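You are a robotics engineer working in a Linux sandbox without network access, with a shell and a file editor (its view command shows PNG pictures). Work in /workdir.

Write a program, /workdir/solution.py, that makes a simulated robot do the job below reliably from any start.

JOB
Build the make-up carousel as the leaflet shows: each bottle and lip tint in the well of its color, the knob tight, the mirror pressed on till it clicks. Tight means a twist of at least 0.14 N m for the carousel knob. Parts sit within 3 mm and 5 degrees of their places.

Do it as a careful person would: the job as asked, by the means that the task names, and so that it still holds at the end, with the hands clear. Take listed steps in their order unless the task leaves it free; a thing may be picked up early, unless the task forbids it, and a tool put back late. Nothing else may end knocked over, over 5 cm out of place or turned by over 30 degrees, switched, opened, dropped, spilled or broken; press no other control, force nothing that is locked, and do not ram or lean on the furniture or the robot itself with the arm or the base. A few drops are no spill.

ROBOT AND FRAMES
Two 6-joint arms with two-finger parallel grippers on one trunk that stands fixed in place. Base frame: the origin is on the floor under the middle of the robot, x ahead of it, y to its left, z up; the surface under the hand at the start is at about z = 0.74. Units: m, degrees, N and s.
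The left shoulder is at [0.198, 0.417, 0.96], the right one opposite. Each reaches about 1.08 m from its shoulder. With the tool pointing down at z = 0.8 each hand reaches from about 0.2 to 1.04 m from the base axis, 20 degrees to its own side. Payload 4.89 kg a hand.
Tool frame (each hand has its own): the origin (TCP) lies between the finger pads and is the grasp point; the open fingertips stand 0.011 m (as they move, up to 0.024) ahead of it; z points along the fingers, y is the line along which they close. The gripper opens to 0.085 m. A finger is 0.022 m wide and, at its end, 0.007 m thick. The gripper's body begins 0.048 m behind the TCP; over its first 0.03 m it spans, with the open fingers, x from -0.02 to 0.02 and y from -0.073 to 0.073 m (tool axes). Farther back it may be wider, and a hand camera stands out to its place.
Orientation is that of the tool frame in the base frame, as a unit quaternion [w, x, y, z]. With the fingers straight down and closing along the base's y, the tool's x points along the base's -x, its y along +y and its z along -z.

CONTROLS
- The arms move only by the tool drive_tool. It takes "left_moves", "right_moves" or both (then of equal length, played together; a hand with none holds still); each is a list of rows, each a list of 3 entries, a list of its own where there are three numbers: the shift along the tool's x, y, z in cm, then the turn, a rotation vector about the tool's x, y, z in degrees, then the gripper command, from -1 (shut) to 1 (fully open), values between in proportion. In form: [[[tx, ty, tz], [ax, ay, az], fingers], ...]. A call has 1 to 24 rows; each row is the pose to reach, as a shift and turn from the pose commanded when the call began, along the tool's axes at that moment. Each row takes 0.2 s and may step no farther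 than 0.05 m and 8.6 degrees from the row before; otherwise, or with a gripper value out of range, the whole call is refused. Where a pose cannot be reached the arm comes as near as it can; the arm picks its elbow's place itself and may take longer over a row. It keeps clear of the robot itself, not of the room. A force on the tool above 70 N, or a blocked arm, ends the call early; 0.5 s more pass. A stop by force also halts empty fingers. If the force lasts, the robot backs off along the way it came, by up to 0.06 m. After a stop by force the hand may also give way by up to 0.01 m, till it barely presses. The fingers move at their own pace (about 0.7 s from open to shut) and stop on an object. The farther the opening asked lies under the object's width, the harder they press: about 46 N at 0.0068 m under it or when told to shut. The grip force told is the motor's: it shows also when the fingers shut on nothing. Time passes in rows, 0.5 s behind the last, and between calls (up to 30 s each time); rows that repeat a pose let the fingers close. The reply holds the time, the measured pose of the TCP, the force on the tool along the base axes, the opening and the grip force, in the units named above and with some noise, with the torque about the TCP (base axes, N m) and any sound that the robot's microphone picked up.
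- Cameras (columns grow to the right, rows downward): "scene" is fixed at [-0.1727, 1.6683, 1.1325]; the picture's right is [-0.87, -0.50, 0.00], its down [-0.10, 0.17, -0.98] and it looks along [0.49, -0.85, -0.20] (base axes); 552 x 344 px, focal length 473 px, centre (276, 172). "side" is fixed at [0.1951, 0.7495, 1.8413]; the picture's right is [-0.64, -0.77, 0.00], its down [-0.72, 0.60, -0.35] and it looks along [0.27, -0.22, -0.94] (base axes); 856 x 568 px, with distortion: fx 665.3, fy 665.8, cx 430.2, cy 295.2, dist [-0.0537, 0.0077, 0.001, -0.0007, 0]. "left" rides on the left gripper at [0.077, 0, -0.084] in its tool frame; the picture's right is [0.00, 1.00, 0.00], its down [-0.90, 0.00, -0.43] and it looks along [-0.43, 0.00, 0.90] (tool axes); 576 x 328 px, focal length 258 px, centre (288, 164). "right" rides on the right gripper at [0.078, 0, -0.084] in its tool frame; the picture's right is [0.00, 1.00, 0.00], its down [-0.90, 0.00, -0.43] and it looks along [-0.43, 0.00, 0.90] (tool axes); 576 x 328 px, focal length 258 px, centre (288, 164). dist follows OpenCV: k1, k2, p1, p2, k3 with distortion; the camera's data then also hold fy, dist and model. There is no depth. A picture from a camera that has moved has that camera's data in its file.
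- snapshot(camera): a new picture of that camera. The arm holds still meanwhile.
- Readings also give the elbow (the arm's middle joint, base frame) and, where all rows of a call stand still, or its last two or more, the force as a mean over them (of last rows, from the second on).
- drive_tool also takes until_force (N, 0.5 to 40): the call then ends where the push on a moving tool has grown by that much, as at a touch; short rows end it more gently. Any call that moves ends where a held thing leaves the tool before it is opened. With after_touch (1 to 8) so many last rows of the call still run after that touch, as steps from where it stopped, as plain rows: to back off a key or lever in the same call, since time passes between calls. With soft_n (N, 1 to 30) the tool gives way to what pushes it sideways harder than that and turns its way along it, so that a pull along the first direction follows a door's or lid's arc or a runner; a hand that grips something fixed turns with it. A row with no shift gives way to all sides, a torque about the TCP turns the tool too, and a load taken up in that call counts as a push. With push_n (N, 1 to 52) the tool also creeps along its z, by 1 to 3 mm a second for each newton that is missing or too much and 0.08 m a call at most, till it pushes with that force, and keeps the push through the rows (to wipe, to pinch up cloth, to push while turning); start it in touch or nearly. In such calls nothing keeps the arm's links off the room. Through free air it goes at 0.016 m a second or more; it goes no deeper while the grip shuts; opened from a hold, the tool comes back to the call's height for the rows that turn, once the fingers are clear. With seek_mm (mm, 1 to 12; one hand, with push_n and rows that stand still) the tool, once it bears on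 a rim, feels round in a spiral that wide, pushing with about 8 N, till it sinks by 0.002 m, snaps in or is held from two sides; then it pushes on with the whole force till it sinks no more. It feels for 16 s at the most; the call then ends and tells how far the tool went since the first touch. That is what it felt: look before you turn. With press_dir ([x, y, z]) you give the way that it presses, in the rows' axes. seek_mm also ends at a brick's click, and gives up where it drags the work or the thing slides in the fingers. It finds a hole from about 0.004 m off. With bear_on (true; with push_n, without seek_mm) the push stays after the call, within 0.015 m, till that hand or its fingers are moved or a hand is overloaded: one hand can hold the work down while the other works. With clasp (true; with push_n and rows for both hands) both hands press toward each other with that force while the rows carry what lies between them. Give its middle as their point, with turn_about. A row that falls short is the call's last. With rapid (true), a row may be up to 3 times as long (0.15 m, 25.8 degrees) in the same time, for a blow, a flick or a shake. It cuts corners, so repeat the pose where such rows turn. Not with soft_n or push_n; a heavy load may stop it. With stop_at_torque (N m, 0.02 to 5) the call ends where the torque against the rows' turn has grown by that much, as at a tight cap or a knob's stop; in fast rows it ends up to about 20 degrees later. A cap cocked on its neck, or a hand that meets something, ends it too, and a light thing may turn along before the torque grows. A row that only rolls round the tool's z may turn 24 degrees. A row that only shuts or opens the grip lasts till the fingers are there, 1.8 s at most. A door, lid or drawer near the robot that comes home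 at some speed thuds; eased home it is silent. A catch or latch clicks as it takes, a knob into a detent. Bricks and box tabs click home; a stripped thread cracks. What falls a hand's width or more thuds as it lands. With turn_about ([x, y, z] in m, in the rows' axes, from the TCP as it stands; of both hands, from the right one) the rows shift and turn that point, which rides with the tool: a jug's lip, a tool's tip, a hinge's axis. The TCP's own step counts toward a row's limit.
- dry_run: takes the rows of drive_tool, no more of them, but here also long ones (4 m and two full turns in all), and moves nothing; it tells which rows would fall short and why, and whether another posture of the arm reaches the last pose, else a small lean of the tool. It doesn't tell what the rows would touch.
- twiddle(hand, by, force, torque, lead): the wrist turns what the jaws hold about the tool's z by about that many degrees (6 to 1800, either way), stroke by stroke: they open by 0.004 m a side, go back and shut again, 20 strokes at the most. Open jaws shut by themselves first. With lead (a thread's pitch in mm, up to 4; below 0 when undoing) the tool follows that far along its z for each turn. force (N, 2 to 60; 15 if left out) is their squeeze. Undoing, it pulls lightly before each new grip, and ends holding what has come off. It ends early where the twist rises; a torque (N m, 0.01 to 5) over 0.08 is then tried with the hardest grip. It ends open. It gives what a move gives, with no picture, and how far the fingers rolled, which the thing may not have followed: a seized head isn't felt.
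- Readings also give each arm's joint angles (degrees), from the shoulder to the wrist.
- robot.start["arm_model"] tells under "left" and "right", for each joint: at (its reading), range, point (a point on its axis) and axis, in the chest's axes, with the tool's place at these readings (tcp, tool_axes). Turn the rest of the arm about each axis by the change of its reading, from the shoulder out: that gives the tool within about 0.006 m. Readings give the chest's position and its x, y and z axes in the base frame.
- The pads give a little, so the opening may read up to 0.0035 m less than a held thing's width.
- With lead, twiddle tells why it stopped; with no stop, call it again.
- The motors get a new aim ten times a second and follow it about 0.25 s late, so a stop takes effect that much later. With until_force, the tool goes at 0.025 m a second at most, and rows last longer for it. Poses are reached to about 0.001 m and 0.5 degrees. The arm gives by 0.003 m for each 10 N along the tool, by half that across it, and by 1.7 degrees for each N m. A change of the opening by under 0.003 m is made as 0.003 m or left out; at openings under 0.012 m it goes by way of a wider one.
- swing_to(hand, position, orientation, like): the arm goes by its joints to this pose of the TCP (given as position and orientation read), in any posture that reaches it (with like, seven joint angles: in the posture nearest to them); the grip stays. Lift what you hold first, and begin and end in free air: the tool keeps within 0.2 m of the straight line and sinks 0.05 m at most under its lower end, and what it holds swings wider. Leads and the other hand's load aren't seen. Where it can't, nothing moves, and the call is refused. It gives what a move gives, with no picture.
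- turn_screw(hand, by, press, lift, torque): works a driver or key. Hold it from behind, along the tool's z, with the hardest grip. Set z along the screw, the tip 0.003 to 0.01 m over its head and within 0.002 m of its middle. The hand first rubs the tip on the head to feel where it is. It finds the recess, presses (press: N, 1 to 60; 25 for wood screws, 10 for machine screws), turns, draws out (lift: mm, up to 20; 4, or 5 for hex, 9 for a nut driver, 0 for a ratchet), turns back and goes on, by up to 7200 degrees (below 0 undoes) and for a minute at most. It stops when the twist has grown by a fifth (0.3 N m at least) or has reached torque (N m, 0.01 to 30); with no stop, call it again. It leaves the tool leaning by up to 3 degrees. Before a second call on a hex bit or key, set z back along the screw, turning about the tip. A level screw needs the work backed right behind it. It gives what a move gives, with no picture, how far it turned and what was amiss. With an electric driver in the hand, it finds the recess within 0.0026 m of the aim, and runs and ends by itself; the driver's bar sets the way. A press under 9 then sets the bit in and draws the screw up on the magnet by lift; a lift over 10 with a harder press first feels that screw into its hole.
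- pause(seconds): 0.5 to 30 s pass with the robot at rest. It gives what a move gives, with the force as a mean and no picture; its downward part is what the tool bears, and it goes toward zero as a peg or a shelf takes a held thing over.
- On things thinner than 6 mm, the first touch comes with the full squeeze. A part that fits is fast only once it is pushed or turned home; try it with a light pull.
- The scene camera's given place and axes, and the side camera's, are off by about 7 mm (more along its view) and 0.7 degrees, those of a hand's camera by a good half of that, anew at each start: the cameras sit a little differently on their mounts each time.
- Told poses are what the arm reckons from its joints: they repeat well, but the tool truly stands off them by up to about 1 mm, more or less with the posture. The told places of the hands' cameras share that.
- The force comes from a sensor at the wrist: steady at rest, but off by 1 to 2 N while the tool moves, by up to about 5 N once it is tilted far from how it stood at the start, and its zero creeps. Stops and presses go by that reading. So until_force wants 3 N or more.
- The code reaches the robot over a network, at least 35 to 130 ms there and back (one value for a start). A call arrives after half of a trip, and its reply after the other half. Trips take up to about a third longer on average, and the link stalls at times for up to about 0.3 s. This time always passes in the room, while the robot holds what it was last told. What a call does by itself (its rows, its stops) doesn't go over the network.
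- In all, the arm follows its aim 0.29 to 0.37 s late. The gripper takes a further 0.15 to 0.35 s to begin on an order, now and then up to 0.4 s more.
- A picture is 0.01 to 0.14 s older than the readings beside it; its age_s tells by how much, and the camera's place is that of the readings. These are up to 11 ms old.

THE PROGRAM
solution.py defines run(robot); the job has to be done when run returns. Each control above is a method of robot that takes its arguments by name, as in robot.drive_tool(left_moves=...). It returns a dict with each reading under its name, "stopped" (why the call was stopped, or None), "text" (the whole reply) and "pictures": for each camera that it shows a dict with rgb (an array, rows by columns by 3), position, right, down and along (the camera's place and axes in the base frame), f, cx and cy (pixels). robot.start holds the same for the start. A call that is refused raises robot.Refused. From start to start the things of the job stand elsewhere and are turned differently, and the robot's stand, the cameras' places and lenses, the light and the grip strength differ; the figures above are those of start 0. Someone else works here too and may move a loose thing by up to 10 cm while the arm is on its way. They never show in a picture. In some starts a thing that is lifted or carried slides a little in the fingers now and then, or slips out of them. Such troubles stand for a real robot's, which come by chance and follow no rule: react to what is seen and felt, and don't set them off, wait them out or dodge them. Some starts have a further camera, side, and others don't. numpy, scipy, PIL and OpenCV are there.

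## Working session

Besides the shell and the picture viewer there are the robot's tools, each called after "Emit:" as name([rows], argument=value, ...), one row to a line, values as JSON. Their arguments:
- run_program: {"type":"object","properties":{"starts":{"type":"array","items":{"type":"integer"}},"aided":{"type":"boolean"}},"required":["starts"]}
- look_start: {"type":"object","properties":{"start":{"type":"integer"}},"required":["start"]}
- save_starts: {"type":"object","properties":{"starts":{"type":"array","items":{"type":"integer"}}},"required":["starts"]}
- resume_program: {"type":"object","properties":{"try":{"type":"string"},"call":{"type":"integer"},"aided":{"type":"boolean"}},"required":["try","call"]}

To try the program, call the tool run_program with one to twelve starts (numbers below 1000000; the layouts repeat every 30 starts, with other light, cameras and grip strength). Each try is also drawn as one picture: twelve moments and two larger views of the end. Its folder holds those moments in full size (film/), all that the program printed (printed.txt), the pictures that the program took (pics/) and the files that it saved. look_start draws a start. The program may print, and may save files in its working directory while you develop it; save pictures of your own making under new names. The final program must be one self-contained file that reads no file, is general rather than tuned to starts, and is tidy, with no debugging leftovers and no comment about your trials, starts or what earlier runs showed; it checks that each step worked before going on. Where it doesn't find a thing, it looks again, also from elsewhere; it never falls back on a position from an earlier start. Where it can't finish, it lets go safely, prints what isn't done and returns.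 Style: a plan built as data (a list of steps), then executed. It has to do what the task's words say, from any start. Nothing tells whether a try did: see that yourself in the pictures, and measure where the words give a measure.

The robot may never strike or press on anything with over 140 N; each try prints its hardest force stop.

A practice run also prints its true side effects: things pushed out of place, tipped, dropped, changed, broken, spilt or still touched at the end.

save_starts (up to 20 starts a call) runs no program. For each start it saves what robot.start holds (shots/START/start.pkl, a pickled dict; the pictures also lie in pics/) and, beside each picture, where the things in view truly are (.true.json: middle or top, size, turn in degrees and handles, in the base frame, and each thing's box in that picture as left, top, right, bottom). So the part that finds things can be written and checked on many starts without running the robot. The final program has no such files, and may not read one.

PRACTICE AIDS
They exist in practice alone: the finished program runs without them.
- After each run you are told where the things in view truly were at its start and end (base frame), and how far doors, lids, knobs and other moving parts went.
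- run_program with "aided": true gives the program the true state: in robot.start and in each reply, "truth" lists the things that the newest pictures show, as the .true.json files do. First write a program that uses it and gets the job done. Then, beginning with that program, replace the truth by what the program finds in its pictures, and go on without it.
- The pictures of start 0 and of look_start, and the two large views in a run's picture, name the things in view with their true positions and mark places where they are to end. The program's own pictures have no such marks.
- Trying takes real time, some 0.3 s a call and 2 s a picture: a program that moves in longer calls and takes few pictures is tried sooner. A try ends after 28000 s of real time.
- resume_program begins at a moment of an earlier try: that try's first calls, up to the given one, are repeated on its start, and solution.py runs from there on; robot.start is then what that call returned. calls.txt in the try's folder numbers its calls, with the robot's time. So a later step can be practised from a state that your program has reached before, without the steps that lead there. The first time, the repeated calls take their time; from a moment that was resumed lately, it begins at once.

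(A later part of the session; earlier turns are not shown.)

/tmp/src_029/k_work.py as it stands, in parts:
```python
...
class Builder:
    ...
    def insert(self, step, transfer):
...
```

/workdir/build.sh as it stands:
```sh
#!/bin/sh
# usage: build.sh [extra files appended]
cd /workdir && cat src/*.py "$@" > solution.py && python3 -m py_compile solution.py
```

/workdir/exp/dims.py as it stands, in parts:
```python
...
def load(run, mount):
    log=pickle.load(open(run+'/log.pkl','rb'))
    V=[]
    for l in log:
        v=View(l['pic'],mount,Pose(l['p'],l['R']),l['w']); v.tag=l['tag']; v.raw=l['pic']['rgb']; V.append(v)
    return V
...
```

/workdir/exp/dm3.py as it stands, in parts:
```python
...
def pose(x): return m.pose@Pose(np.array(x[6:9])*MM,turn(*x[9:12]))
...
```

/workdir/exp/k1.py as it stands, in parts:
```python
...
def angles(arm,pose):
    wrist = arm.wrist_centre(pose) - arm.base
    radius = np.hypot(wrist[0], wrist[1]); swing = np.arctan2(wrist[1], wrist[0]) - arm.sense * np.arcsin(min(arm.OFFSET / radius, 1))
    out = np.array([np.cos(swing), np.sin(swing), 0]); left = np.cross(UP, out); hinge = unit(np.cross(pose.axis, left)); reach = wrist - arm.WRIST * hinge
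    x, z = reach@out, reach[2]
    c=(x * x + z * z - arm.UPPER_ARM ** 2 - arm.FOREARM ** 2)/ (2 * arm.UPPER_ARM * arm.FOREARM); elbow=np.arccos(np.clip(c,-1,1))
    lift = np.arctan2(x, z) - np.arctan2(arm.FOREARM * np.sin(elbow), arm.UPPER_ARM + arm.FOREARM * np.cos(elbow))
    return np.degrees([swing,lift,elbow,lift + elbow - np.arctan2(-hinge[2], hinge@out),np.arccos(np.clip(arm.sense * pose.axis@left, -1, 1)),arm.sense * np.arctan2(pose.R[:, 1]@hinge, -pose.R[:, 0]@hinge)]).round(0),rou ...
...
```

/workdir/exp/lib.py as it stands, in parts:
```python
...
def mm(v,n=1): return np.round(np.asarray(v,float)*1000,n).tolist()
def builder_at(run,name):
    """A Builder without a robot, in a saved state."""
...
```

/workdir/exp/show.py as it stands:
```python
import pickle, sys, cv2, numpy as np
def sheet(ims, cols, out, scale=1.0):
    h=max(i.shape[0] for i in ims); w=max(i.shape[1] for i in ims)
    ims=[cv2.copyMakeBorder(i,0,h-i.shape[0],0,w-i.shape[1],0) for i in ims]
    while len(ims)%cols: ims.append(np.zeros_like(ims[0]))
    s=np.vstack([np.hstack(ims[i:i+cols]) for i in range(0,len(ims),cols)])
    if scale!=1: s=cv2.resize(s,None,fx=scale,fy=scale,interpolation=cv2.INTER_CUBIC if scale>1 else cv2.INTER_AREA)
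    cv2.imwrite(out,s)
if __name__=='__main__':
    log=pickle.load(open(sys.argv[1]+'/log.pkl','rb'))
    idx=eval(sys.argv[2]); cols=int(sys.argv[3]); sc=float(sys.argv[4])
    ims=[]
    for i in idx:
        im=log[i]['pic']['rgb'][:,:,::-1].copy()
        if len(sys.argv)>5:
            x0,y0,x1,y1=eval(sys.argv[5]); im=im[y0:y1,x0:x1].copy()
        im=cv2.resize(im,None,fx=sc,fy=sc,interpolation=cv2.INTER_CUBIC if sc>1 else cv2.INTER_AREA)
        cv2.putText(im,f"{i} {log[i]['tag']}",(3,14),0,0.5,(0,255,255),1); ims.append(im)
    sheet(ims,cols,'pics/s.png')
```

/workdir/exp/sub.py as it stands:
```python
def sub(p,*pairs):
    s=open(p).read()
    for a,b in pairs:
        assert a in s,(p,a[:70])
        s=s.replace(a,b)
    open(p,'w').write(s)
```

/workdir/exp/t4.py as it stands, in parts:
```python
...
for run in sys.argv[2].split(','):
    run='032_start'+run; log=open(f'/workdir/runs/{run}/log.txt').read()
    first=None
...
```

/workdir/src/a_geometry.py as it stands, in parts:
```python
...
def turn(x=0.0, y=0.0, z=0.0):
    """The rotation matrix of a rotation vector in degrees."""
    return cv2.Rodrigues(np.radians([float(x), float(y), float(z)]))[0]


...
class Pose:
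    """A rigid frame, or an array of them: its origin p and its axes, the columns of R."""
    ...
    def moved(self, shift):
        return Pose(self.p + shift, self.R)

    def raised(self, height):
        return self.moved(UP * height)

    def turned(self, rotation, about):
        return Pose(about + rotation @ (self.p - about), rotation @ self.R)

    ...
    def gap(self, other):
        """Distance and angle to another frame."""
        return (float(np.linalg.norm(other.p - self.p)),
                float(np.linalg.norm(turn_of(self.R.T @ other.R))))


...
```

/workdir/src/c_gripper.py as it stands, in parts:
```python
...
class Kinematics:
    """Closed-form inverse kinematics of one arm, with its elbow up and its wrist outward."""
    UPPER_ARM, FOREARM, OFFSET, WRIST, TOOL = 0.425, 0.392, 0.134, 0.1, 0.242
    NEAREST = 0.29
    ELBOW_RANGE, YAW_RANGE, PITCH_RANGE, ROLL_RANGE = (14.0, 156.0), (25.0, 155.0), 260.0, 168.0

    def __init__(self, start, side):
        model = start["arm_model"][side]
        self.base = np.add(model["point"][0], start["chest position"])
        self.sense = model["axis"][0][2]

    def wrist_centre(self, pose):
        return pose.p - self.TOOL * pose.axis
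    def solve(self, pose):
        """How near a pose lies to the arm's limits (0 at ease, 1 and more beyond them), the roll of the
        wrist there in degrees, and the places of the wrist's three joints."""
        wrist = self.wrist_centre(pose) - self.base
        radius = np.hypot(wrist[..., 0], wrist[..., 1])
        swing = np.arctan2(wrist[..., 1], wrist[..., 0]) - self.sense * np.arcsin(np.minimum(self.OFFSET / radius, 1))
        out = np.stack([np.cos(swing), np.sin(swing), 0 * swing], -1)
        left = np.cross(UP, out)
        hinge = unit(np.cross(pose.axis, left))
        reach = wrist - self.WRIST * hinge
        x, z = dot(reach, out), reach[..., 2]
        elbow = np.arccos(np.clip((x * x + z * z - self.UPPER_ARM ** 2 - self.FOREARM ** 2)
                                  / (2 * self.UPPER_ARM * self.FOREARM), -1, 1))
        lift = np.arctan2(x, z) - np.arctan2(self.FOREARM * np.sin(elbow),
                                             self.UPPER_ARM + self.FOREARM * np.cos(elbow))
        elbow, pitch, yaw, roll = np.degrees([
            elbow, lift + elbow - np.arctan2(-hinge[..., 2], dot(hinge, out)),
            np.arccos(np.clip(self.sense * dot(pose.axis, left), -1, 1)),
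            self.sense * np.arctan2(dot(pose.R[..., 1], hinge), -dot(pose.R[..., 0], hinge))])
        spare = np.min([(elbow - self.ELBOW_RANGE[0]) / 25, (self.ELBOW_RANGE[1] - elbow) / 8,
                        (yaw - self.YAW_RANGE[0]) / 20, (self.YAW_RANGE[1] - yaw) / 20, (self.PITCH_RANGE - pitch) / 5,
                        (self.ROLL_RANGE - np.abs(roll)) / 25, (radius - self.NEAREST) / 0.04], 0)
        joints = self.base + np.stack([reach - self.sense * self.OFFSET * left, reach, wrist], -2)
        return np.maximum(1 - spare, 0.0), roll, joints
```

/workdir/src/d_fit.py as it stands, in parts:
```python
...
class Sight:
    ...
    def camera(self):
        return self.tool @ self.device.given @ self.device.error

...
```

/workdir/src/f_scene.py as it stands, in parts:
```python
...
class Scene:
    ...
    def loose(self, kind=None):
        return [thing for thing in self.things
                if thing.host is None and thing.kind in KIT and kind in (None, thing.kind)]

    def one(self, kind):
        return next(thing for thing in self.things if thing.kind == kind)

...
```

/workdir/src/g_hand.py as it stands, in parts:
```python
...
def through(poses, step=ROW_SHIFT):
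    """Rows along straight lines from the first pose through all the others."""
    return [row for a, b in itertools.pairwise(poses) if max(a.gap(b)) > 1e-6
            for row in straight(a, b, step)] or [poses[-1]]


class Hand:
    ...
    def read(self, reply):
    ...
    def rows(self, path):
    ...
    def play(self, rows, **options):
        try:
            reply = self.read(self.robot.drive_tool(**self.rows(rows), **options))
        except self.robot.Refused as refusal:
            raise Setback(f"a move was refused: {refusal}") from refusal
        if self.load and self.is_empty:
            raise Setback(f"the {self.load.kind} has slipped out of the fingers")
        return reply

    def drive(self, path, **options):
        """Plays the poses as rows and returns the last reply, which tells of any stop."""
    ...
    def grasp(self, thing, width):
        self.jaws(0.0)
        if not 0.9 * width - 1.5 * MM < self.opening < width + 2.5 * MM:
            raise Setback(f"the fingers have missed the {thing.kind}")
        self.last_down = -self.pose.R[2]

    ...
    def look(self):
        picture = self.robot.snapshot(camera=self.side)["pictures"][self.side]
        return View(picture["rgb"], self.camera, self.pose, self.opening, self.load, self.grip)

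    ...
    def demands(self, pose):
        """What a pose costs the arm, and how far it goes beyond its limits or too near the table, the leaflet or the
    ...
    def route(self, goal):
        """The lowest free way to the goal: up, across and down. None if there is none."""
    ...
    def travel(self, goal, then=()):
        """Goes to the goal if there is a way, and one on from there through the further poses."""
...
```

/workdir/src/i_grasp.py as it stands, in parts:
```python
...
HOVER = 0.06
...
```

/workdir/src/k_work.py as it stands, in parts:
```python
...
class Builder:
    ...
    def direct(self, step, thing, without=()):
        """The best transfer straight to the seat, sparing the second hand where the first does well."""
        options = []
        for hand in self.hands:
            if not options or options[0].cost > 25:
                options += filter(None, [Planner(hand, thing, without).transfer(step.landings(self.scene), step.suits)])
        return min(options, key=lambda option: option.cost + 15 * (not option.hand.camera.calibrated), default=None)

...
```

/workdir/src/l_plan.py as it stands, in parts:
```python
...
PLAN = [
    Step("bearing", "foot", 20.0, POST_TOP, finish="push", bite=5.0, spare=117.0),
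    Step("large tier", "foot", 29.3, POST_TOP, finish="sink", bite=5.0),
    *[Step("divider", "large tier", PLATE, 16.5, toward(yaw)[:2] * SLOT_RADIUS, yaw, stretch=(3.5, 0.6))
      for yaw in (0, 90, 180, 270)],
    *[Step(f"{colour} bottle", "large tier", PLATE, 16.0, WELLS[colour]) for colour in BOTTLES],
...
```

Emit:
run_program(starts=[75], aided=true)

```text
start 75: the program ran to its end; ended at 22 s after 23 calls; force stops 1, the hardest at 638 N; side effects: mc board is still touched; picture: runs/037_start75/film.png
truly, at the start (base frame, m): carousel foot middle [0.844, -0.052, 0.829], turned -135.0 degrees; turntable bearing middle [0.811, 0.155, 0.752], turned 31.0 degrees; large carousel tier middle [1.021, 0.103, 0.765], turned -135.0 degrees; carousel divider middle [0.58, -0.276, 0.773], turned -135.0 degrees; carousel divider middle [0.605, -0.301, 0.773], turned -135.0 degrees; carousel divider middle [0.631, -0.327, 0.773], turned -135.0 degrees; carousel divider middle [0.656, -0.352, 0.773], turned -135.0 degrees; red nail lacquer middle [0.646, -0.045, 0.779], turned -135.0 degrees; teal nail lacquer middle [0.911, 0.175, 0.779], turned -56.0 degrees; yellow nail lacquer middle [0.569, -0.101, 0.779], turned -175.0 degrees; blue nail lacquer middle [0.96, 0.281, 0.779], turned 104.0 degrees; carousel spacer middle [0.626, -0.19, 0.771], turned 171.0 degrees; small carousel tier middle [0.767, -0.204, 0.767], turned -142.0 degrees; pink lip tint middle [0.626, -0.108, 0.781], turned 88.0 degrees; orange lip tint middle [0.743, 0.008, 0.781], turned 158.0 degrees; purple lip tint middle [0.665, -0.007, 0.781], turned -64.0 degrees
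truly, at the end (base frame, m): carousel foot middle [0.924, -0.144, 0.829], turned -65.0 degrees; turntable bearing middle [0.814, 0.151, 0.752], turned 31.0 degrees; large carousel tier middle [1.024, 0.101, 0.765], turned -135.0 degrees; carousel divider middle [0.58, -0.276, 0.773], turned -135.0 degrees; carousel divider middle [0.606, -0.302, 0.773], turned -135.0 degrees; carousel divider middle [0.631, -0.327, 0.773], turned -135.0 degrees; carousel divider middle [0.657, -0.353, 0.773], turned -135.0 degrees; red nail lacquer middle [0.65, -0.05, 0.779], turned -135.0 degrees; teal nail lacquer middle [0.915, 0.172, 0.779], turned -56.0 degrees; yellow nail lacquer middle [0.573, -0.105, 0.779], turned -175.0 degrees; blue nail lacquer middle [0.964, 0.276, 0.779], turned 104.0 degrees; carousel spacer middle [0.63, -0.192, 0.771], turned 172.0 degrees; small carousel tier middle [0.77, -0.207, 0.767], turned -142.0 degrees; pink lip tint middle [0.63, -0.111, 0.781], turned 88.0 degrees; orange lip tint middle [0.747, 0.005, 0.781], turned 158.0 degrees; purple lip tint middle [0.669, -0.012, 0.781], turned -64.0 degrees
Q [-1.0, 56.0, 0.0, 34.0, 52.0, 96.0, -37.0] [0.7412, -0.3276, 0.9474] 8.5 
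dry [] [] None every row is in reach
hover [32.0, 59.0, 0.0, 42.0, 105.0, 151.0, 61.0] [0.8332, -0.0377, 1.0043] 12.7 right joints allow a turn about the tool's z of: [110.0, -230.0]
dry -0.04 [] [] None every row is in reach
dry 0.04 [] [] None every row is in reach
dry -0.09 [] [] None every row is in reach
dry 0.09 [] [] None right hand would fall short: row 1 (row 1: joint 3 at its end (1 is at the shoulder); short by 0.036 m and 0.0 degrees; no clear posture reaches the last pose from here; it does with the tool turned by [17.0, -4.0, 24.0] degrees about the base axes)
down [32.0, 60.0, 0.0, 43.0, 108.0, 152.0, 62.0] [0.8321, -0.0382, 0.9744] 14.8 right joints allow a turn about the tool's z of: [110.0, -230.0]
down [32.0, 60.0, 0.0, 44.0, 108.0, 152.0, 62.0] [0.8323, -0.0384, 0.9702] 15.8 right joints allow a turn about the tool's z of: [110.0, -230.0]
down [32.0, 60.0, 0.0, 44.0, 109.0, 151.0, 62.0] [0.8317, -0.0378, 0.9645] 16.9 right joints allow a turn about the tool's z of: [110.0, -230.0]
down [32.0, 60.0, 0.0, 45.0, 110.0, 151.0, 61.0] [0.8326, -0.0372, 0.9625] 17.9 right joints allow a turn about the tool's z of: [110.0, -230.0]
open [32.0, 60.0, 0.0, 44.0, 110.0, 151.0, 61.0] [0.8326, -0.0372, 0.9625] 19.2 right joints allow a turn about the tool's z of: [110.0, -160.0]
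open [22.0, 85.0, 0.0, 22.0, 113.0, 152.0, 74.0] [0.9335, -0.1569, 0.7872] 21.5 right joints allow a turn about the tool's z of: [100.0, -150.0] stops so far: 1, the hardest at 638 N stopped in row 1 (right hand): the force on the tool passed its limit at 638 N (the readings are from after the stop); the commanded pose is now the measured
dry turn 2 [] [] None every row is in reach
dry turn 4 [] [] None every row is in reach
dry turn 6 [] [] None every row is in reach
dry turn 8 [] [] None every row is in reach
dry turn 12 [] [] None every row is in reach
dry turn 16 [] [] None every row is in reach
```

```bash
cd /workdir; cat > exp/x_wrist.py <<'EOF'


import pickle
def run(robot):
    b = Builder(robot); h = b.hands[1]
    S = pickle.load(open('/workdir/runs/036_start75/st/250.pkl', 'rb')); P = Pose(*S['hands'][1][6]).raised(-0.013)
    def show(tag, rep):
        txt = ' '.join(l for l in rep['text'].split('\n') if not l.startswith(('left_', 'right_', 'chest', 'time_s', 'truth')))
        print(tag, np.round(rep.get('right_joint angles', []), 0).astype(int).tolist(), np.round(rep.get('right_position', []), 3).tolist(), rep.get('time_s'), txt[43:200])
    h.asked = 0.052
    for swing, dz in ((-90, 0.2), (-90, 0.0)):
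        G = P.turned(turn(z=swing), h.arm.base).raised(dz)
        path = h.route(G)
        show('at', h.drive(path + path[-1:]))
        for w in (0.064, 0.085, 0.052, 0.085, 0.03, 0.052):
            h.asked = w
            show('open %s %s' % (w, np.round(np.hstack(h.rows([h.pose])['right_moves'][0]), 2)[:6].any()), h.drive([h.pose]))
            if h.pose.gap(G)[0] > 0.01: return
EOF
./build.sh exp/x_wrist.py
```

```text
(no output)
```

Emit:
run_program(starts=[75], aided=true)

```text
start 75: the program ran to its end; ended at 12 s after 5 calls; force stops 1, the hardest at 104 N; side effects: none; picture: runs/038_start75/film.png
truly, at the start (base frame, m): carousel foot middle [0.844, -0.052, 0.829], turned -135.0 degrees; turntable bearing middle [0.811, 0.155, 0.752], turned 31.0 degrees; large carousel tier middle [1.021, 0.103, 0.765], turned -135.0 degrees; carousel divider middle [0.58, -0.276, 0.773], turned -135.0 degrees; carousel divider middle [0.605, -0.301, 0.773], turned -135.0 degrees; carousel divider middle [0.631, -0.327, 0.773], turned -135.0 degrees; carousel divider middle [0.656, -0.352, 0.773], turned -135.0 degrees; red nail lacquer middle [0.646, -0.045, 0.779], turned -135.0 degrees; teal nail lacquer middle [0.911, 0.175, 0.779], turned -56.0 degrees; yellow nail lacquer middle [0.569, -0.101, 0.779], turned -175.0 degrees; blue nail lacquer middle [0.96, 0.281, 0.779], turned 104.0 degrees; carousel spacer middle [0.626, -0.19, 0.771], turned 171.0 degrees; small carousel tier middle [0.767, -0.204, 0.767], turned -142.0 degrees; pink lip tint middle [0.626, -0.108, 0.781], turned 88.0 degrees; orange lip tint middle [0.743, 0.008, 0.781], turned 158.0 degrees; purple lip tint middle [0.665, -0.007, 0.781], turned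 -64.0 degrees
truly, at the end (base frame, m): carousel foot middle [0.844, -0.052, 0.829], turned -135.0 degrees; turntable bearing middle [0.811, 0.155, 0.752], turned 31.0 degrees; large carousel tier middle [1.021, 0.103, 0.765], turned -135.0 degrees; carousel divider middle [0.58, -0.276, 0.773], turned -135.0 degrees; carousel divider middle [0.605, -0.301, 0.773], turned -135.0 degrees; carousel divider middle [0.631, -0.327, 0.773], turned -135.0 degrees; carousel divider middle [0.656, -0.352, 0.773], turned -135.0 degrees; red nail lacquer middle [0.646, -0.045, 0.779], turned -135.0 degrees; teal nail lacquer middle [0.911, 0.175, 0.779], turned -56.0 degrees; yellow nail lacquer middle [0.569, -0.101, 0.779], turned -175.0 degrees; blue nail lacquer middle [0.96, 0.281, 0.779], turned 104.0 degrees; carousel spacer middle [0.626, -0.19, 0.771], turned 171.0 degrees; small carousel tier middle [0.767, -0.204, 0.767], turned -142.0 degrees; pink lip tint middle [0.626, -0.108, 0.781], turned 88.0 degrees; orange lip tint middle [0.743, 0.008, 0.781], turned 158.0 degrees; purple lip tint middle [0.665, -0.007, 0.781], turned -64.0 degrees
at [-58, 60, 0, 15, 80, 152, 62] [0.442, -1.192, 1.164] 8.9 z of: [110.0, -230.0]
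open 0.064 False [-58, 60, 0, 15, 80, 152, 62] [0.442, -1.192, 1.164] 10.3 z of: [110.0, -230.0]
open 0.085 False [-58, 60, 0, 16, 81, 152, 62] [0.442, -1.194, 1.159] 11.6 z of: [110.0, -150.0]
open 0.052 False [-58, 62, 0, 12, 76, 154, 65] [0.439, -1.196, 1.152] 12.2 z of: [110.0, -240.0] stops so far: 1, the hardest at 104 N stopped in row 1 (right hand): the force on the tool passed its limit at 104 N (the readings are
```

View /workdir/runs/037_start75/film.png

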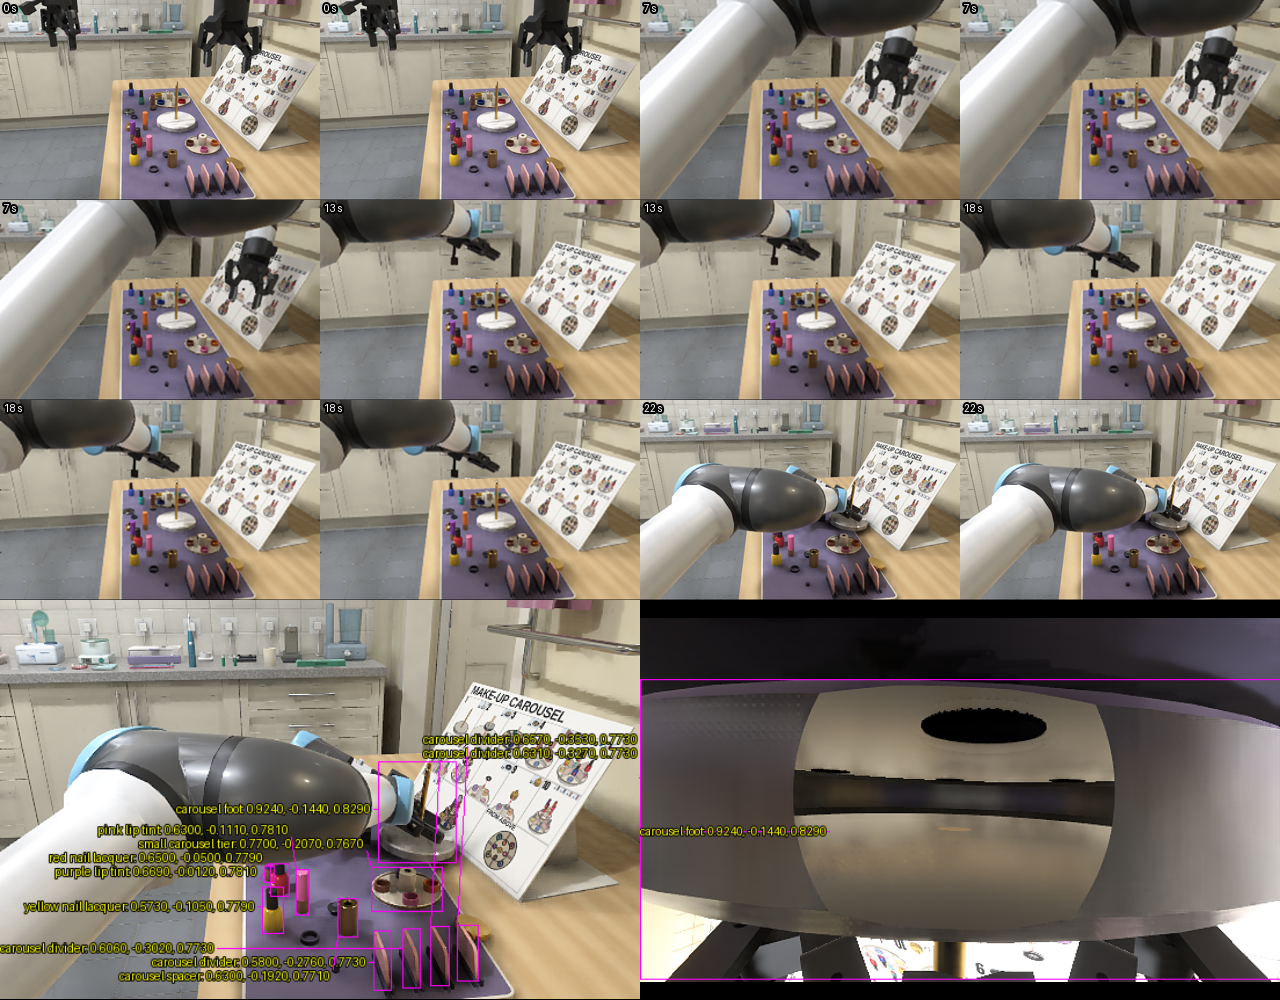

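```bash
cd /workdir; python - <<'EOF'
import cv2
im=cv2.imread('runs/038_start75/film.png'); cv2.imwrite('pics/a.png',cv2.resize(im[400:],None,fx=0.7,fy=0.7,interpolation=cv2.INTER_AREA))
EOF
cat > exp/x_wrist.py <<'EOF'


def forward(start, side, q):
    m = start['arm_model'][side]; P = Pose(m['tcp'], Rotation.from_matrix(np.array(m['tool_axes']).T).as_matrix())
    for j in range(6, -1, -1):
        if j != 2: P = P.turned(turn(*np.array(m['axis'][j]) * (q[j] - m['at'][j])), np.array(m['point'][j]))
    return P.moved(np.array(start['chest position']))
def run(robot):
    b = Builder(robot); h = b.hands[1]
    def txt(rep): return ' '.join(l for l in rep['text'].split('\n') if not l.startswith(('left_', 'right_', 'chest', 'time_s', 'truth')))
    for yaw, roll in ((140, 61), (146, 61), (151, 0), (151, -60), (151, 120), (151, 61), (30, 61), (30, -61)):
        q = [10, 20, 0, 60, 85, yaw, roll]; G = forward(robot.start, 'right', q); h.asked = 0.052
        try: h.read(robot.swing_to(hand='right', position=G.p.tolist(), orientation=np.roll(Rotation.from_matrix(G.R).as_quat(), 1).tolist(), like=q))
        except robot.Refused as e: print(yaw, roll, 'refused', str(e)[:100]); continue
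        out = []
        for w in (0.052, 0.052, 0.064, 0.085, 0.085, 0.052, 0.085, 0.03, 0.052):
            h.asked = w; G = h.pose; rep = h.drive([h.pose]); out.append('%.0f/%.0f' % (h.pose.gap(G)[0] * 1e3, np.linalg.norm(h.force)))
            if h.pose.gap(G)[0] > 0.01 or rep['stopped']: out.append(txt(rep)[43:150]); break
        print(yaw, roll, out, np.round(rep['right_joint angles']).astype(int).tolist(), h.pose.p.round(2))
EOF
./build.sh exp/x_wrist.py
```

```text
(no output)
```

View /workdir/pics/a.png

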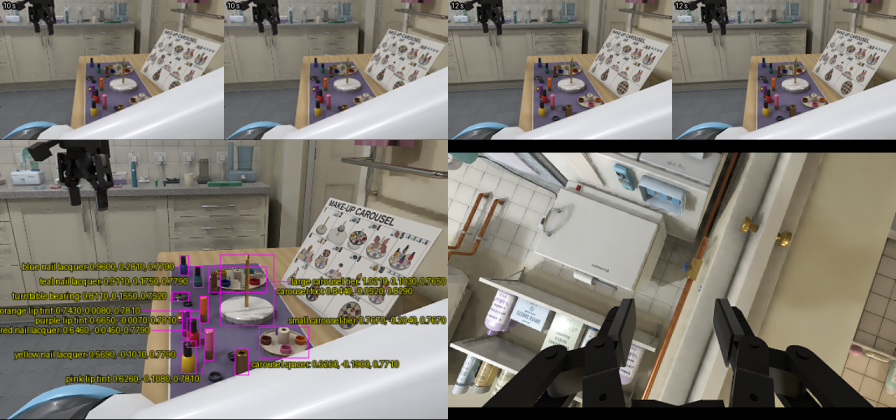

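Emit:
run_program(starts=[75], aided=true)

```text
start 75: the program ran to its end; ended at 84 s after 61 calls; force stops 4, the hardest at 692 N; side effects: none; picture: runs/039_start75/film.png
truly, at the start (base frame, m): carousel foot middle [0.844, -0.052, 0.829], turned -135.0 degrees; turntable bearing middle [0.811, 0.155, 0.752], turned 31.0 degrees; large carousel tier middle [1.021, 0.103, 0.765], turned -135.0 degrees; carousel divider middle [0.58, -0.276, 0.773], turned -135.0 degrees; carousel divider middle [0.605, -0.301, 0.773], turned -135.0 degrees; carousel divider middle [0.631, -0.327, 0.773], turned -135.0 degrees; carousel divider middle [0.656, -0.352, 0.773], turned -135.0 degrees; red nail lacquer middle [0.646, -0.045, 0.779], turned -135.0 degrees; teal nail lacquer middle [0.911, 0.175, 0.779], turned -56.0 degrees; yellow nail lacquer middle [0.569, -0.101, 0.779], turned -175.0 degrees; blue nail lacquer middle [0.96, 0.281, 0.779], turned 104.0 degrees; carousel spacer middle [0.626, -0.19, 0.771], turned 171.0 degrees; small carousel tier middle [0.767, -0.204, 0.767], turned -142.0 degrees; pink lip tint middle [0.626, -0.108, 0.781], turned 88.0 degrees; orange lip tint middle [0.743, 0.008, 0.781], turned 158.0 degrees; purple lip tint middle [0.665, -0.007, 0.781], turned -64.0 degrees
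truly, at the end (base frame, m): carousel foot middle [0.844, -0.052, 0.829], turned -135.0 degrees; turntable bearing middle [0.811, 0.155, 0.752], turned 31.0 degrees; large carousel tier middle [1.021, 0.103, 0.765], turned -135.0 degrees; carousel divider middle [0.58, -0.276, 0.773], turned -135.0 degrees; carousel divider middle [0.605, -0.301, 0.773], turned -135.0 degrees; carousel divider middle [0.631, -0.327, 0.773], turned -135.0 degrees; carousel divider middle [0.656, -0.352, 0.773], turned -135.0 degrees; red nail lacquer middle [0.646, -0.045, 0.779], turned -135.0 degrees; teal nail lacquer middle [0.911, 0.175, 0.779], turned -56.0 degrees; yellow nail lacquer middle [0.569, -0.101, 0.779], turned -175.0 degrees; blue nail lacquer middle [0.96, 0.281, 0.779], turned 104.0 degrees; carousel spacer middle [0.626, -0.19, 0.771], turned 171.0 degrees; small carousel tier middle [0.767, -0.204, 0.767], turned -142.0 degrees; pink lip tint middle [0.626, -0.108, 0.781], turned 88.0 degrees; orange lip tint middle [0.743, 0.008, 0.781], turned 158.0 degrees; purple lip tint middle [0.665, -0.007, 0.781], turned -64.0 degrees
140 61 ['0/2', '0/2', '0/2', '0/2', '0/2', '0/2', '0/2', '0/2', '0/2'] [10, 20, 0, 60, 85, 140, 61] [ 0.7  -0.36  1.28]
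146 61 ['0/2', '0/2', '0/2', '0/2', '0/2', '0/2', '0/2', '0/2', '0/2'] [10, 20, 0, 60, 85, 146, 61] [ 0.7  -0.37  1.3 ]
151 0 ['0/2', '0/2', '0/2', '0/3', '0/2', '0/2', '0/2', '0/2', '0/2'] [10, 20, 0, 60, 85, 151, 0] [ 0.71 -0.39  1.32]
151 -60 ['0/2', '0/2', '0/2', '0/2', '0/2', '0/2', '0/2', '0/2', '0/2'] [10, 20, 0, 60, 85, 151, -60] [ 0.71 -0.39  1.32]
151 120 ['0/2', '0/2', '0/2', '0/2', '0/2', '0/2', '0/2', '0/2', '0/2'] [10, 20, 0, 60, 85, 151, 120] [ 0.71 -0.39  1.32]
151 61 ['0/2', '0/2', '0/2', '3/19', '2/17', '123/303', 'z of: [110.0, -160.0] stops so far: 1, the hardest at 644 N stopped in row 1 (right hand): the force on the'] [6, 32, 0, 57, 80, 167, 80] [ 0.78 -0.45  1.25]
30 61 ['183/200', 'z of: [90.0, -10.0] stops so far: 3, the hardest at 692 N stopped in row 1 (right hand): the arm was blocke'] [9, 32, 0, 100, 122, 168, 76] [ 0.67 -0.42  0.99]
30 -61 ['8/36', 'z of: [120.0, -120.0] stops so far: 5, the hardest at 692 N stopped in row 1 (right hand): the force on the'] [5, 33, 0, 110, 148, 162, 47] [ 0.64 -0.47  0.94]
```

```bash
cd /workdir; python - <<'EOF'
import sys; sys.path.insert(0,'exp')
from sub import sub
sub('src/c_gripper.py',('(25.0, 155.0)','(25.0, 142.0)'),('(self.YAW_RANGE[1] - yaw) / 20','(self.YAW_RANGE[1] - yaw) / 12'),
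('''    ELBOW_RANGE, YAW''','''    # Beyond the upper end of the wrist's yaw the open fingers would touch the arm.
    ELBOW_RANGE, YAW'''))
EOF
./lg 036_start62 150 | sed -n '/CP 18/,$p' | grep -v '^#\|^!' | head -48; echo; ./lg 036_start63 150 | grep -B7 -A3 'Trying' | cut -c1-140; echo;  ./lg 036_start79 150 | grep -B5 -A1 'Trying'; echo;  ./lg 036_start72 250 | grep -B4 'slipped out of the fingers\.'
```

```text
CP 18 call 785 t=1155 cpu=170 pic=235 mirror
seen mirror 0.72 [-0.05,-1.19,0.56] [1.0,-0.4,0.2] t104
take #797 mirror left c62 lean 60 world 44/60 tip [0,1.0,33.0] gap 6
> Trying again: no way to the mirror.
seen mirror 0.73 [0.24,0.37,0.18] [-0.1,-0.3,0.1] t104
take #813 mirror left c75 lean 53 world 50/55 tip [3.0,2.0,34.0] gap 6
> Trying again: no way to the mirror.
seen mirror 0.73 [-0.19,-0.32,-0.6] [-0.3,-0.1,0.1] t105
take #829 mirror left c75 lean 53 world 53/55 tip [-1.0,-1.0,37.0] gap 6
> Trying again: no way to the mirror.
seen mirror 0.72 [-0.14,0.11,0.18] [-0.3,0.4,-0.2] t104
take #845 mirror left c76 lean -53 world 50/55 tip [3.0,2.0,34.0] gap 6
> Trying again: no way to the mirror.
seen mirror 0.72 [0.27,0.15,0.35] [0.6,-0.6,0] t104
take #861 mirror left c79 lean 75 world 30/76 tip [1.0,-4.0,44.0] gap 6
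> Trying again: no way to the mirror.
seen mirror 0.72 [-0.24,-0.04,-0.11] [-0.2,0.2,0] t104
take #877 mirror left c80 lean -53 world 52/53 tip [0,3.0,33.0] gap 6
> Trying again: no way to the mirror.
seen mirror 0.73 [0.07,-0.18,-0.61] [0,-0.4,-0.1] t105
take #893 mirror left c102 lean -53 world 53/55 tip [-3.0,2.0,34.0] gap 6
> Trying again: no way to the mirror.
seen mirror 0.71 [0.24,0.35,1.3] [0.6,0.4,0] t104
take #909 mirror left c143 lean -75 world 29/76 tip [1.0,-4.0,44.0] gap 6
> Trying again: no way to the mirror.
seen mirror 0.73 [-0.17,-0.34,-0.62] [-0.5,0.1,0.2] t104
take #925 mirror left c4 lean -98 world 8/1 tip [0,-4.0,41.0] gap 6
seen mirror 0.78 [-0.68,0.62,-0.55] [-0.1,-1.2,-0.4] t105
seen mirror 0.77 [0.04,0.23,0.14] [0,0.5,-0.2] t105
load p267 0.8 [0.16,0.09,0.39] [0,0,0.2] w52.0 
seen mirror 0.73 [0.46,0.1,-0.28] [1.1,-0.2,-0.4] t97
take #958 mirror left c58 lean 53 world 44/53 tip [0,1.0,33.0] gap 6
seen mirror 0.75 [0.53,0.06,-0.71] [-0.4,0.7,-0.2] t97
seen mirror 0.77 [-0.38,0.07,0.36] [0.6,-0.6,0.6] t97
load p275 0.79 [0.32,0.38,0.12] [-5.0,0.1,-3.4] w52.0 
load p278 0.73 [0.06,0.07,0.11] [1.7,0,1.3] w52.0 
host small tier 0.56 [0.45,0,-0.02] [0,0,0]
host knob 0.62 [-0.15,0.3,0.64] [0,0,0]
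load p279 0.76 [-0.02,-0.02,0.03] [0.1,0,0.1] w52.0 
host small tier 0.6 [0.3,-0.13,-0.32] [-0.1,0,-0.1]
host knob 0.63 [-0.32,0.17,0.57] [0,0,0]
> dip 0.2
> press touch 1.8
host small tier 0 [0,0,0] [0,0,0]
> seated mirror 0.71 [-0.5,0.4,0.2] 0.2 True
MB 280

> seated blue bottle 0.77 [-0.4,0.1,-0.5] 0 True
CP 10 call 415 t=575 cpu=104 pic=130 spacer
take #415 spacer left c7 lean 22 world 23/23 tip [0,0,17.0] gap 6
seen spacer 0.87 [-0.17,0.08,0.1] [0,0,0] t0
#424 uf7.0 z=789.2 F=[-0.7,0.5,-0.3] w=38.1 | 
seen spacer 0.66 [-0.01,0.01,0.03] [0,0,0] t0
! take the fingers have missed the spacer
> Trying again: the fingers have missed the spacer.
take #438 spacer left c7 lean 22 world 22/23 tip [0,0,17.0] gap 6
seen spacer 0.87 [-0.23,0.1,-0.88] [0,0,0] t0
#447 uf7.0 z=789.1 F=[-0.2,0.5,-0.6] w=38.1 | 
--
take #782 mirror left c20 lean -60 world 38/60 tip [0,-2.0,36.0] gap 6
seen mirror 0.58 [0.28,0.33,0.28] [-0.6,0.4,-0.8] t96
#792 uf7.0 z=766.7 F=[0.3,1.8,3.0] w=63.9 | 
seen mirror 0.57 [-0.12,-0.02,-0.09] [0,-0.2,0] t96
#794 { z=765.6 F=[0.8,4.2,11.0] w=64.8 | 
#795 { z=767.7 F=[7.2,3.2,12.2] w=52.1 | 
! take the left arm fell short: out of reach
> Trying again: the left arm fell short: out of reach.
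#799 uf5.0 z=769.7 F=[1.6,2.4,-0.1] w=52.1 | 
#800 uf3.0 z=768.0 F=[1.6,1.9,1.0] w=52.1 | r 5: TOUCH
seen mirror 0.67 [0.13,0.28,-0.04] [-0.5,0,-0.4] t93

#133 uf7.0 z=787.3 F=[1.0,1.2,2.9] w=37.6 | 
seen large tier 0.79 [-0.05,-0.02,0.07] [0,0,0] t0
load p38 0.75 [0,0,0.07] [-0.6,0.1,-1.4] w24.9 TRUE [0,0,-1.0] t1/1
load p40 0.68 [-0.12,-0.06,0.09] [-0.4,0,-0.6] w24.9 TRUE [0,-1.0,0] t0/0
host foot 0 [0,0,0] [0,0,0]
> Trying again: the carousel is no longer where it was.
#149 uf5.0 z=791.4 F=[0.9,1.1,-0.3] w=24.9 | 
--
#181 uf7.0 z=788.3 F=[1.2,0.6,3.1] w=37.2 | 
seen large tier 0.80 [-0.01,0,0.06] [0,0,0] t0
load p51 0.74 [-0.12,0.02,0.11] [-0.2,-0.1,-0.5] w24.9 TRUE [-1.0,1.0,0] t0/0
load p53 0.67 [0.01,0.04,0] [0,0,-0.1] w24.9 TRUE [-1.0,0,0] t0/0
host foot 0 [0,0,0] [0,0,0]
> Trying again: the carousel is no longer where it was.
#197 uf5.0 z=789.4 F=[0.4,0.3,0] w=24.9 | 

#208 uf7.0 z=793.7 F=[1.1,-0.3,0.2] w=16.1 | 
seen divider 0.78 [0.02,-0.01,-0.04] [0,0,0] t0
load p60 0.75 [0.01,0.23,0] [-0.1,0,-0.4] w4.0 TRUE [0,0,0] t0/0
#215 { z=877.4 F=[-0.1,0,0.5] w=0 | r 5: the held thing left the tool; the commanded pose is now the measured one
> Trying again: the divider has slipped out of the fingers.
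--
#353 uf7.0 z=807.5 F=[1.0,-1.4,0.3] w=28.1 | 
seen red bottle 0.68 [0.07,-0.04,-0.02] [0,0,0] t0
load p105 0.65 [-0.06,0.07,-0.07] [0,0,0] w16.3 TRUE [0,0,0] t0/0
#360 { z=991.7 F=[0.9,-1.1,-1.3] w=0 | heard: crash,thud r 7: the held thing left the tool; the commanded pose is now the measured one
> Trying again: the red bottle has slipped out of the fingers.
```

```bash
cd /workdir; grep -H -B1 'Trying again: the .* slipped' runs/03[256]*/log.txt | grep -v '^--' | sed 's/runs\///; s/\/log.txt//; s/the commanded.*//; s/F=.*|//; s/stopped in row/r/; s/ > Trying again: the//; s/has slipped.*//; s/: the held thing left the tool//' | paste - - | tr -s ' ' | cut -c1-150; cd exp; export OMP_NUM_THREADS=1 OPENBLAS_NUM_THREADS=1; python ov.py 036_start79 "[39,40]" 2 1.0; cat > r1.py <<'EOF'
from lib import *
b=builder_at('036_start62','st/238'); sc=b.scene; m=sc.loose('mirror')[0]; print(mm(m.middle,0), sc.one('foot').pose.p.round(3))
tr=b.direct(PLAN[18],m); h=tr.hand; print(h.side,tr.cost,[ (x.side,x.pose.p.round(2),x.camera.calibrated) for x in b.hands])
tool=tr.source@tr.grasp.tool; h.asked=tr.opening
from k1 import angles
print(angles(h.arm,tool),h.demands(tool),h.demands(tool.raised(HOVER)))
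r=h.route(tool.raised(HOVER)); print(r and len(r))
if r:
    for p in r[::3]: print(mm(p.p,0),angles(h.arm,p)[0])
EOF
python r1.py
```

```text
032_start30- #132 drive {} z=906.6 r 4; 	032_start30: large tier 
032_start38- #79 drive {} z=945.7 r 6; 	032_start38: bearing 
032_start40- #84 drive {} z=920.3 r 5; 	032_start40: bearing 
035_start47- #349 drive {} z=909.7 r 5; 	035_start47: teal bottle 
035_start49- #310 drive {} z=932.4 heard: thud r 5; 	035_start49: red bottle 
035_start51- #112 drive {} z=919.5 r 4; 	035_start51: bearing 
035_start51- #339 drive {} z=985.6 heard: thud r 10 (right hand); 	035_start51: divider 
035_start51- #788 drive {} z=911.3 r 4; 	035_start51: teal bottle 
035_start51- #942 drive {} z=949.6 heard: thud r 6; 	035_start51: spacer 
036_start61- #247 drive {} z=966.4 r 5; 	036_start61: divider 
036_start72- #215 drive {} z=877.4 r 5; 	036_start72: divider 
036_start72- #360 drive {} z=991.7 heard: crash, thud r 7; 	036_start72: red bottle 
[431.0, -288.0, 754.0] [ 0.774 -0.052  0.748]
left 63.13812094561032 [('left', array([0.39, 0.71, 1.11]), True), ('right', array([ 0.41, -0.27,  0.86]), True)]
(array([ -64.,   57.,   73.,  142.,  126., -119.]), np.float64(0.296)) (np.float64(1.321977268697724), np.float64(-1.0)) (np.float64(1.321977268697724), np.float64(-1.0))
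45
[405.0, 699.0, 1105.0] [ 56.  -9. 103.  94.  90.  -7.]
[455.0, 649.0, 1087.0] [ 47.  -5. 102.  94.  91. -15.]
[496.0, 593.0, 1069.0] [ 37.  -1. 101.  93.  92. -23.]
[529.0, 534.0, 1050.0] [ 28.   3.  99.  93.  94. -31.]
[555.0, 472.0, 1032.0] [ 18.   7.  97.  94.  96. -39.]
[575.0, 408.0, 1014.0] [  9.  11.  95.  95.  99. -47.]
[590.0, 340.0, 996.0] [ -0.  15.  93.  96. 103. -55.]
[600.0, 268.0, 978.0] [ -9.  19.  91.  98. 107. -63.]
[603.0, 189.0, 960.0] [-18.  23.  89. 102. 111. -71.]
[598.0, 104.0, 942.0] [-27.  28.  86. 106. 115. -79.]
[580.0, 11.0, 924.0] [-37.  33.  84. 111. 119. -88.]
[547.0, -87.0, 906.0] [-46.  38.  80. 117. 122. -98.]
[495.0, -189.0, 888.0] [ -55.   43.   77.  125.  124. -108.]
[461.0, -240.0, 879.0] [ -59.   46.   74.  128.  125. -114.]
[420.0, -290.0, 870.0] [ -64.   49.   72.  132.  126. -119.]
```

View /workdir/pics/a.png

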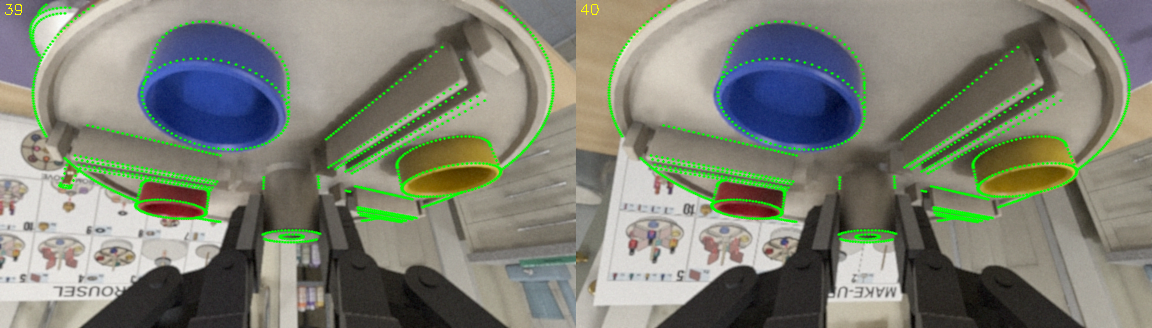

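```bash
cd /workdir; cat > exp/x_dry.py <<'EOF'


import pickle
def forward(start, side, q):
    m = start['arm_model'][side]; P = Pose(m['tcp'], Rotation.from_matrix(np.array(m['tool_axes']).T).as_matrix())
    for j in range(6, -1, -1):
        if j != 2: P = P.turned(turn(*np.array(m['axis'][j]) * (q[j] - m['at'][j])), np.array(m['point'][j]))
    return P.moved(np.array(start['chest position']))
def run(robot):
    b = Builder(robot); h = b.hands[0]; h.asked = 0.064
    h.travel(h.rest); print(robot.pause(seconds=0.5)['right_elbow'], h.partner.pose.p)
    for elbow, lift in ((50, 65), (73, 57), (95, 45), (120, 35)):
      for yaw in (60, 90, 126):
        out = []
        for swing in range(-40, -91, -5):
            G = forward(robot.start, 'left', [swing, lift, 0, elbow, lift + elbow + 10, yaw, -119])
            path = through([h.pose, *h.swing(h.pose, G.raised(0.15)), G])
            t = robot.dry_run(**h.rows([path[i] for i in np.unique(np.linspace(0, len(path) - 1, 16).round().astype(int))]))['text']
            if 'fall short' in t:
                J = h.arm.solve(G)[2]
                print(elbow, yaw, 'swing', swing, G.p.round(2), J.round(2).tolist(), np.round(h.demands(G)[1], 2), t[28:150]); break
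EOF
./build.sh exp/x_dry.py
```

```text
(no output)
```

Emit:
run_program(starts=[62], aided=true)

```text
start 62: the program ran to its end; ended at 23 s after 135 calls; force stops 0; side effects: none; picture: runs/040_start62/film.png
truly, at the start (base frame, m): carousel foot middle [0.774, -0.052, 0.829], turned -135.0 degrees; turntable bearing middle [0.721, 0.139, 0.752], turned 104.0 degrees; large carousel tier middle [0.95, 0.103, 0.765], turned -135.0 degrees; carousel divider middle [0.509, -0.276, 0.773], turned -135.0 degrees; carousel divider middle [0.535, -0.301, 0.773], turned -135.0 degrees; carousel divider middle [0.56, -0.327, 0.773], turned -135.0 degrees; carousel divider middle [0.585, -0.352, 0.773], turned -135.0 degrees; red nail lacquer middle [0.617, 0.066, 0.779], turned -177.0 degrees; teal nail lacquer middle [0.836, 0.267, 0.779], turned 142.0 degrees; yellow nail lacquer middle [0.518, -0.042, 0.779], turned 142.0 degrees; blue nail lacquer middle [0.948, 0.283, 0.779], turned -61.0 degrees; carousel spacer middle [0.595, -0.032, 0.771], turned -103.0 degrees; small carousel tier middle [0.66, -0.185, 0.767], turned 135.0 degrees; pink lip tint middle [0.537, 0.008, 0.773], turned 105.0 degrees; orange lip tint middle [0.697, 0.078, 0.781], turned -144.0 degrees; purple lip tint middle [0.68, 0.026, 0.781], turned 50.0 degrees
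truly, at the end (base frame, m): carousel foot middle [0.774, -0.052, 0.829], turned -135.0 degrees; turntable bearing middle [0.721, 0.139, 0.752], turned 104.0 degrees; large carousel tier middle [0.95, 0.103, 0.765], turned -135.0 degrees; carousel divider middle [0.509, -0.276, 0.773], turned -135.0 degrees; carousel divider middle [0.535, -0.301, 0.773], turned -135.0 degrees; carousel divider middle [0.56, -0.327, 0.773], turned -135.0 degrees; carousel divider middle [0.585, -0.352, 0.773], turned -135.0 degrees; red nail lacquer middle [0.617, 0.066, 0.779], turned -177.0 degrees; teal nail lacquer middle [0.836, 0.267, 0.779], turned 142.0 degrees; yellow nail lacquer middle [0.518, -0.042, 0.779], turned 142.0 degrees; blue nail lacquer middle [0.948, 0.283, 0.779], turned -61.0 degrees; carousel spacer middle [0.595, -0.032, 0.771], turned -103.0 degrees; small carousel tier middle [0.66, -0.185, 0.767], turned 135.0 degrees; pink lip tint middle [0.537, 0.008, 0.773], turned 105.0 degrees; orange lip tint middle [0.697, 0.078, 0.781], turned -144.0 degrees; purple lip tint middle [0.68, 0.026, 0.781], turned 50.0 degrees
[0.0951, -0.4152, 1.384] [ 0.5785 -0.3231  1.0304]
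```

```bash
cd /workdir; sed -n '790,815p' runs/036_start62/calls.txt | tr '\n' ';' | sed 's/drive_tool/d/g; s/snapshot/s/g; s/ s / /g'; echo; cat > exp/x_dry.py <<'EOF'


import pickle
def run(robot):
    b = Builder(robot); h = b.hands[0]; h.asked = 0.064
    h.travel(h.rest); h.partner.travel(h.partner.rest); print(robot.pause(seconds=0.5)['right_elbow'], h.partner.pose.p)
    path = [Pose(*p) for p in pickle.load(open('/workdir/pics/path.pkl', 'rb'))]
    for n in (len(path), len(path) - 3, len(path) - 8):
        print(robot.dry_run(**h.rows([path[i] for i in np.unique(np.linspace(0, n - 1, 16).round().astype(int))]))['text'][:600])
EOF
./build.sh exp/x_dry.py; cd exp; cat >> r1.py <<'EOF'
pickle.dump([(p.p,p.R) for p in r+through([r[-1],tool])],open('/workdir/pics/path.pkl','wb')); print(h.arm.solve(tool)[2].round(3))
EOF
python r1.py | tail -3
```

```text
790 1167.6 d;791 1167.7 s;792 1167.9 dry_run;793 1170.9 d;794 1171.1 s;795 1171.3 dry_run;796 1174.2 d;797 1174.4 s;798 1175.8 dry_run;799 1179.8 d;800 1180.1 dry_run;801 1181.7 d;802 1182.8 d;803 1183.0 dry_run;804 1184.2 d;805 1184.3 dry_run;806 1189.3 d;807 1189.4 s;808 1189.6 dry_run;809 1192.6 d;810 1192.7 s;811 1192.8 dry_run;812 1195.8 d;813 1195.9 s;814 1196.9 dry_run;815 1200.9 d;
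[[ 0.352 -0.169  0.942]
 [ 0.232 -0.229  0.942]
 [ 0.276 -0.316  0.962]]
```

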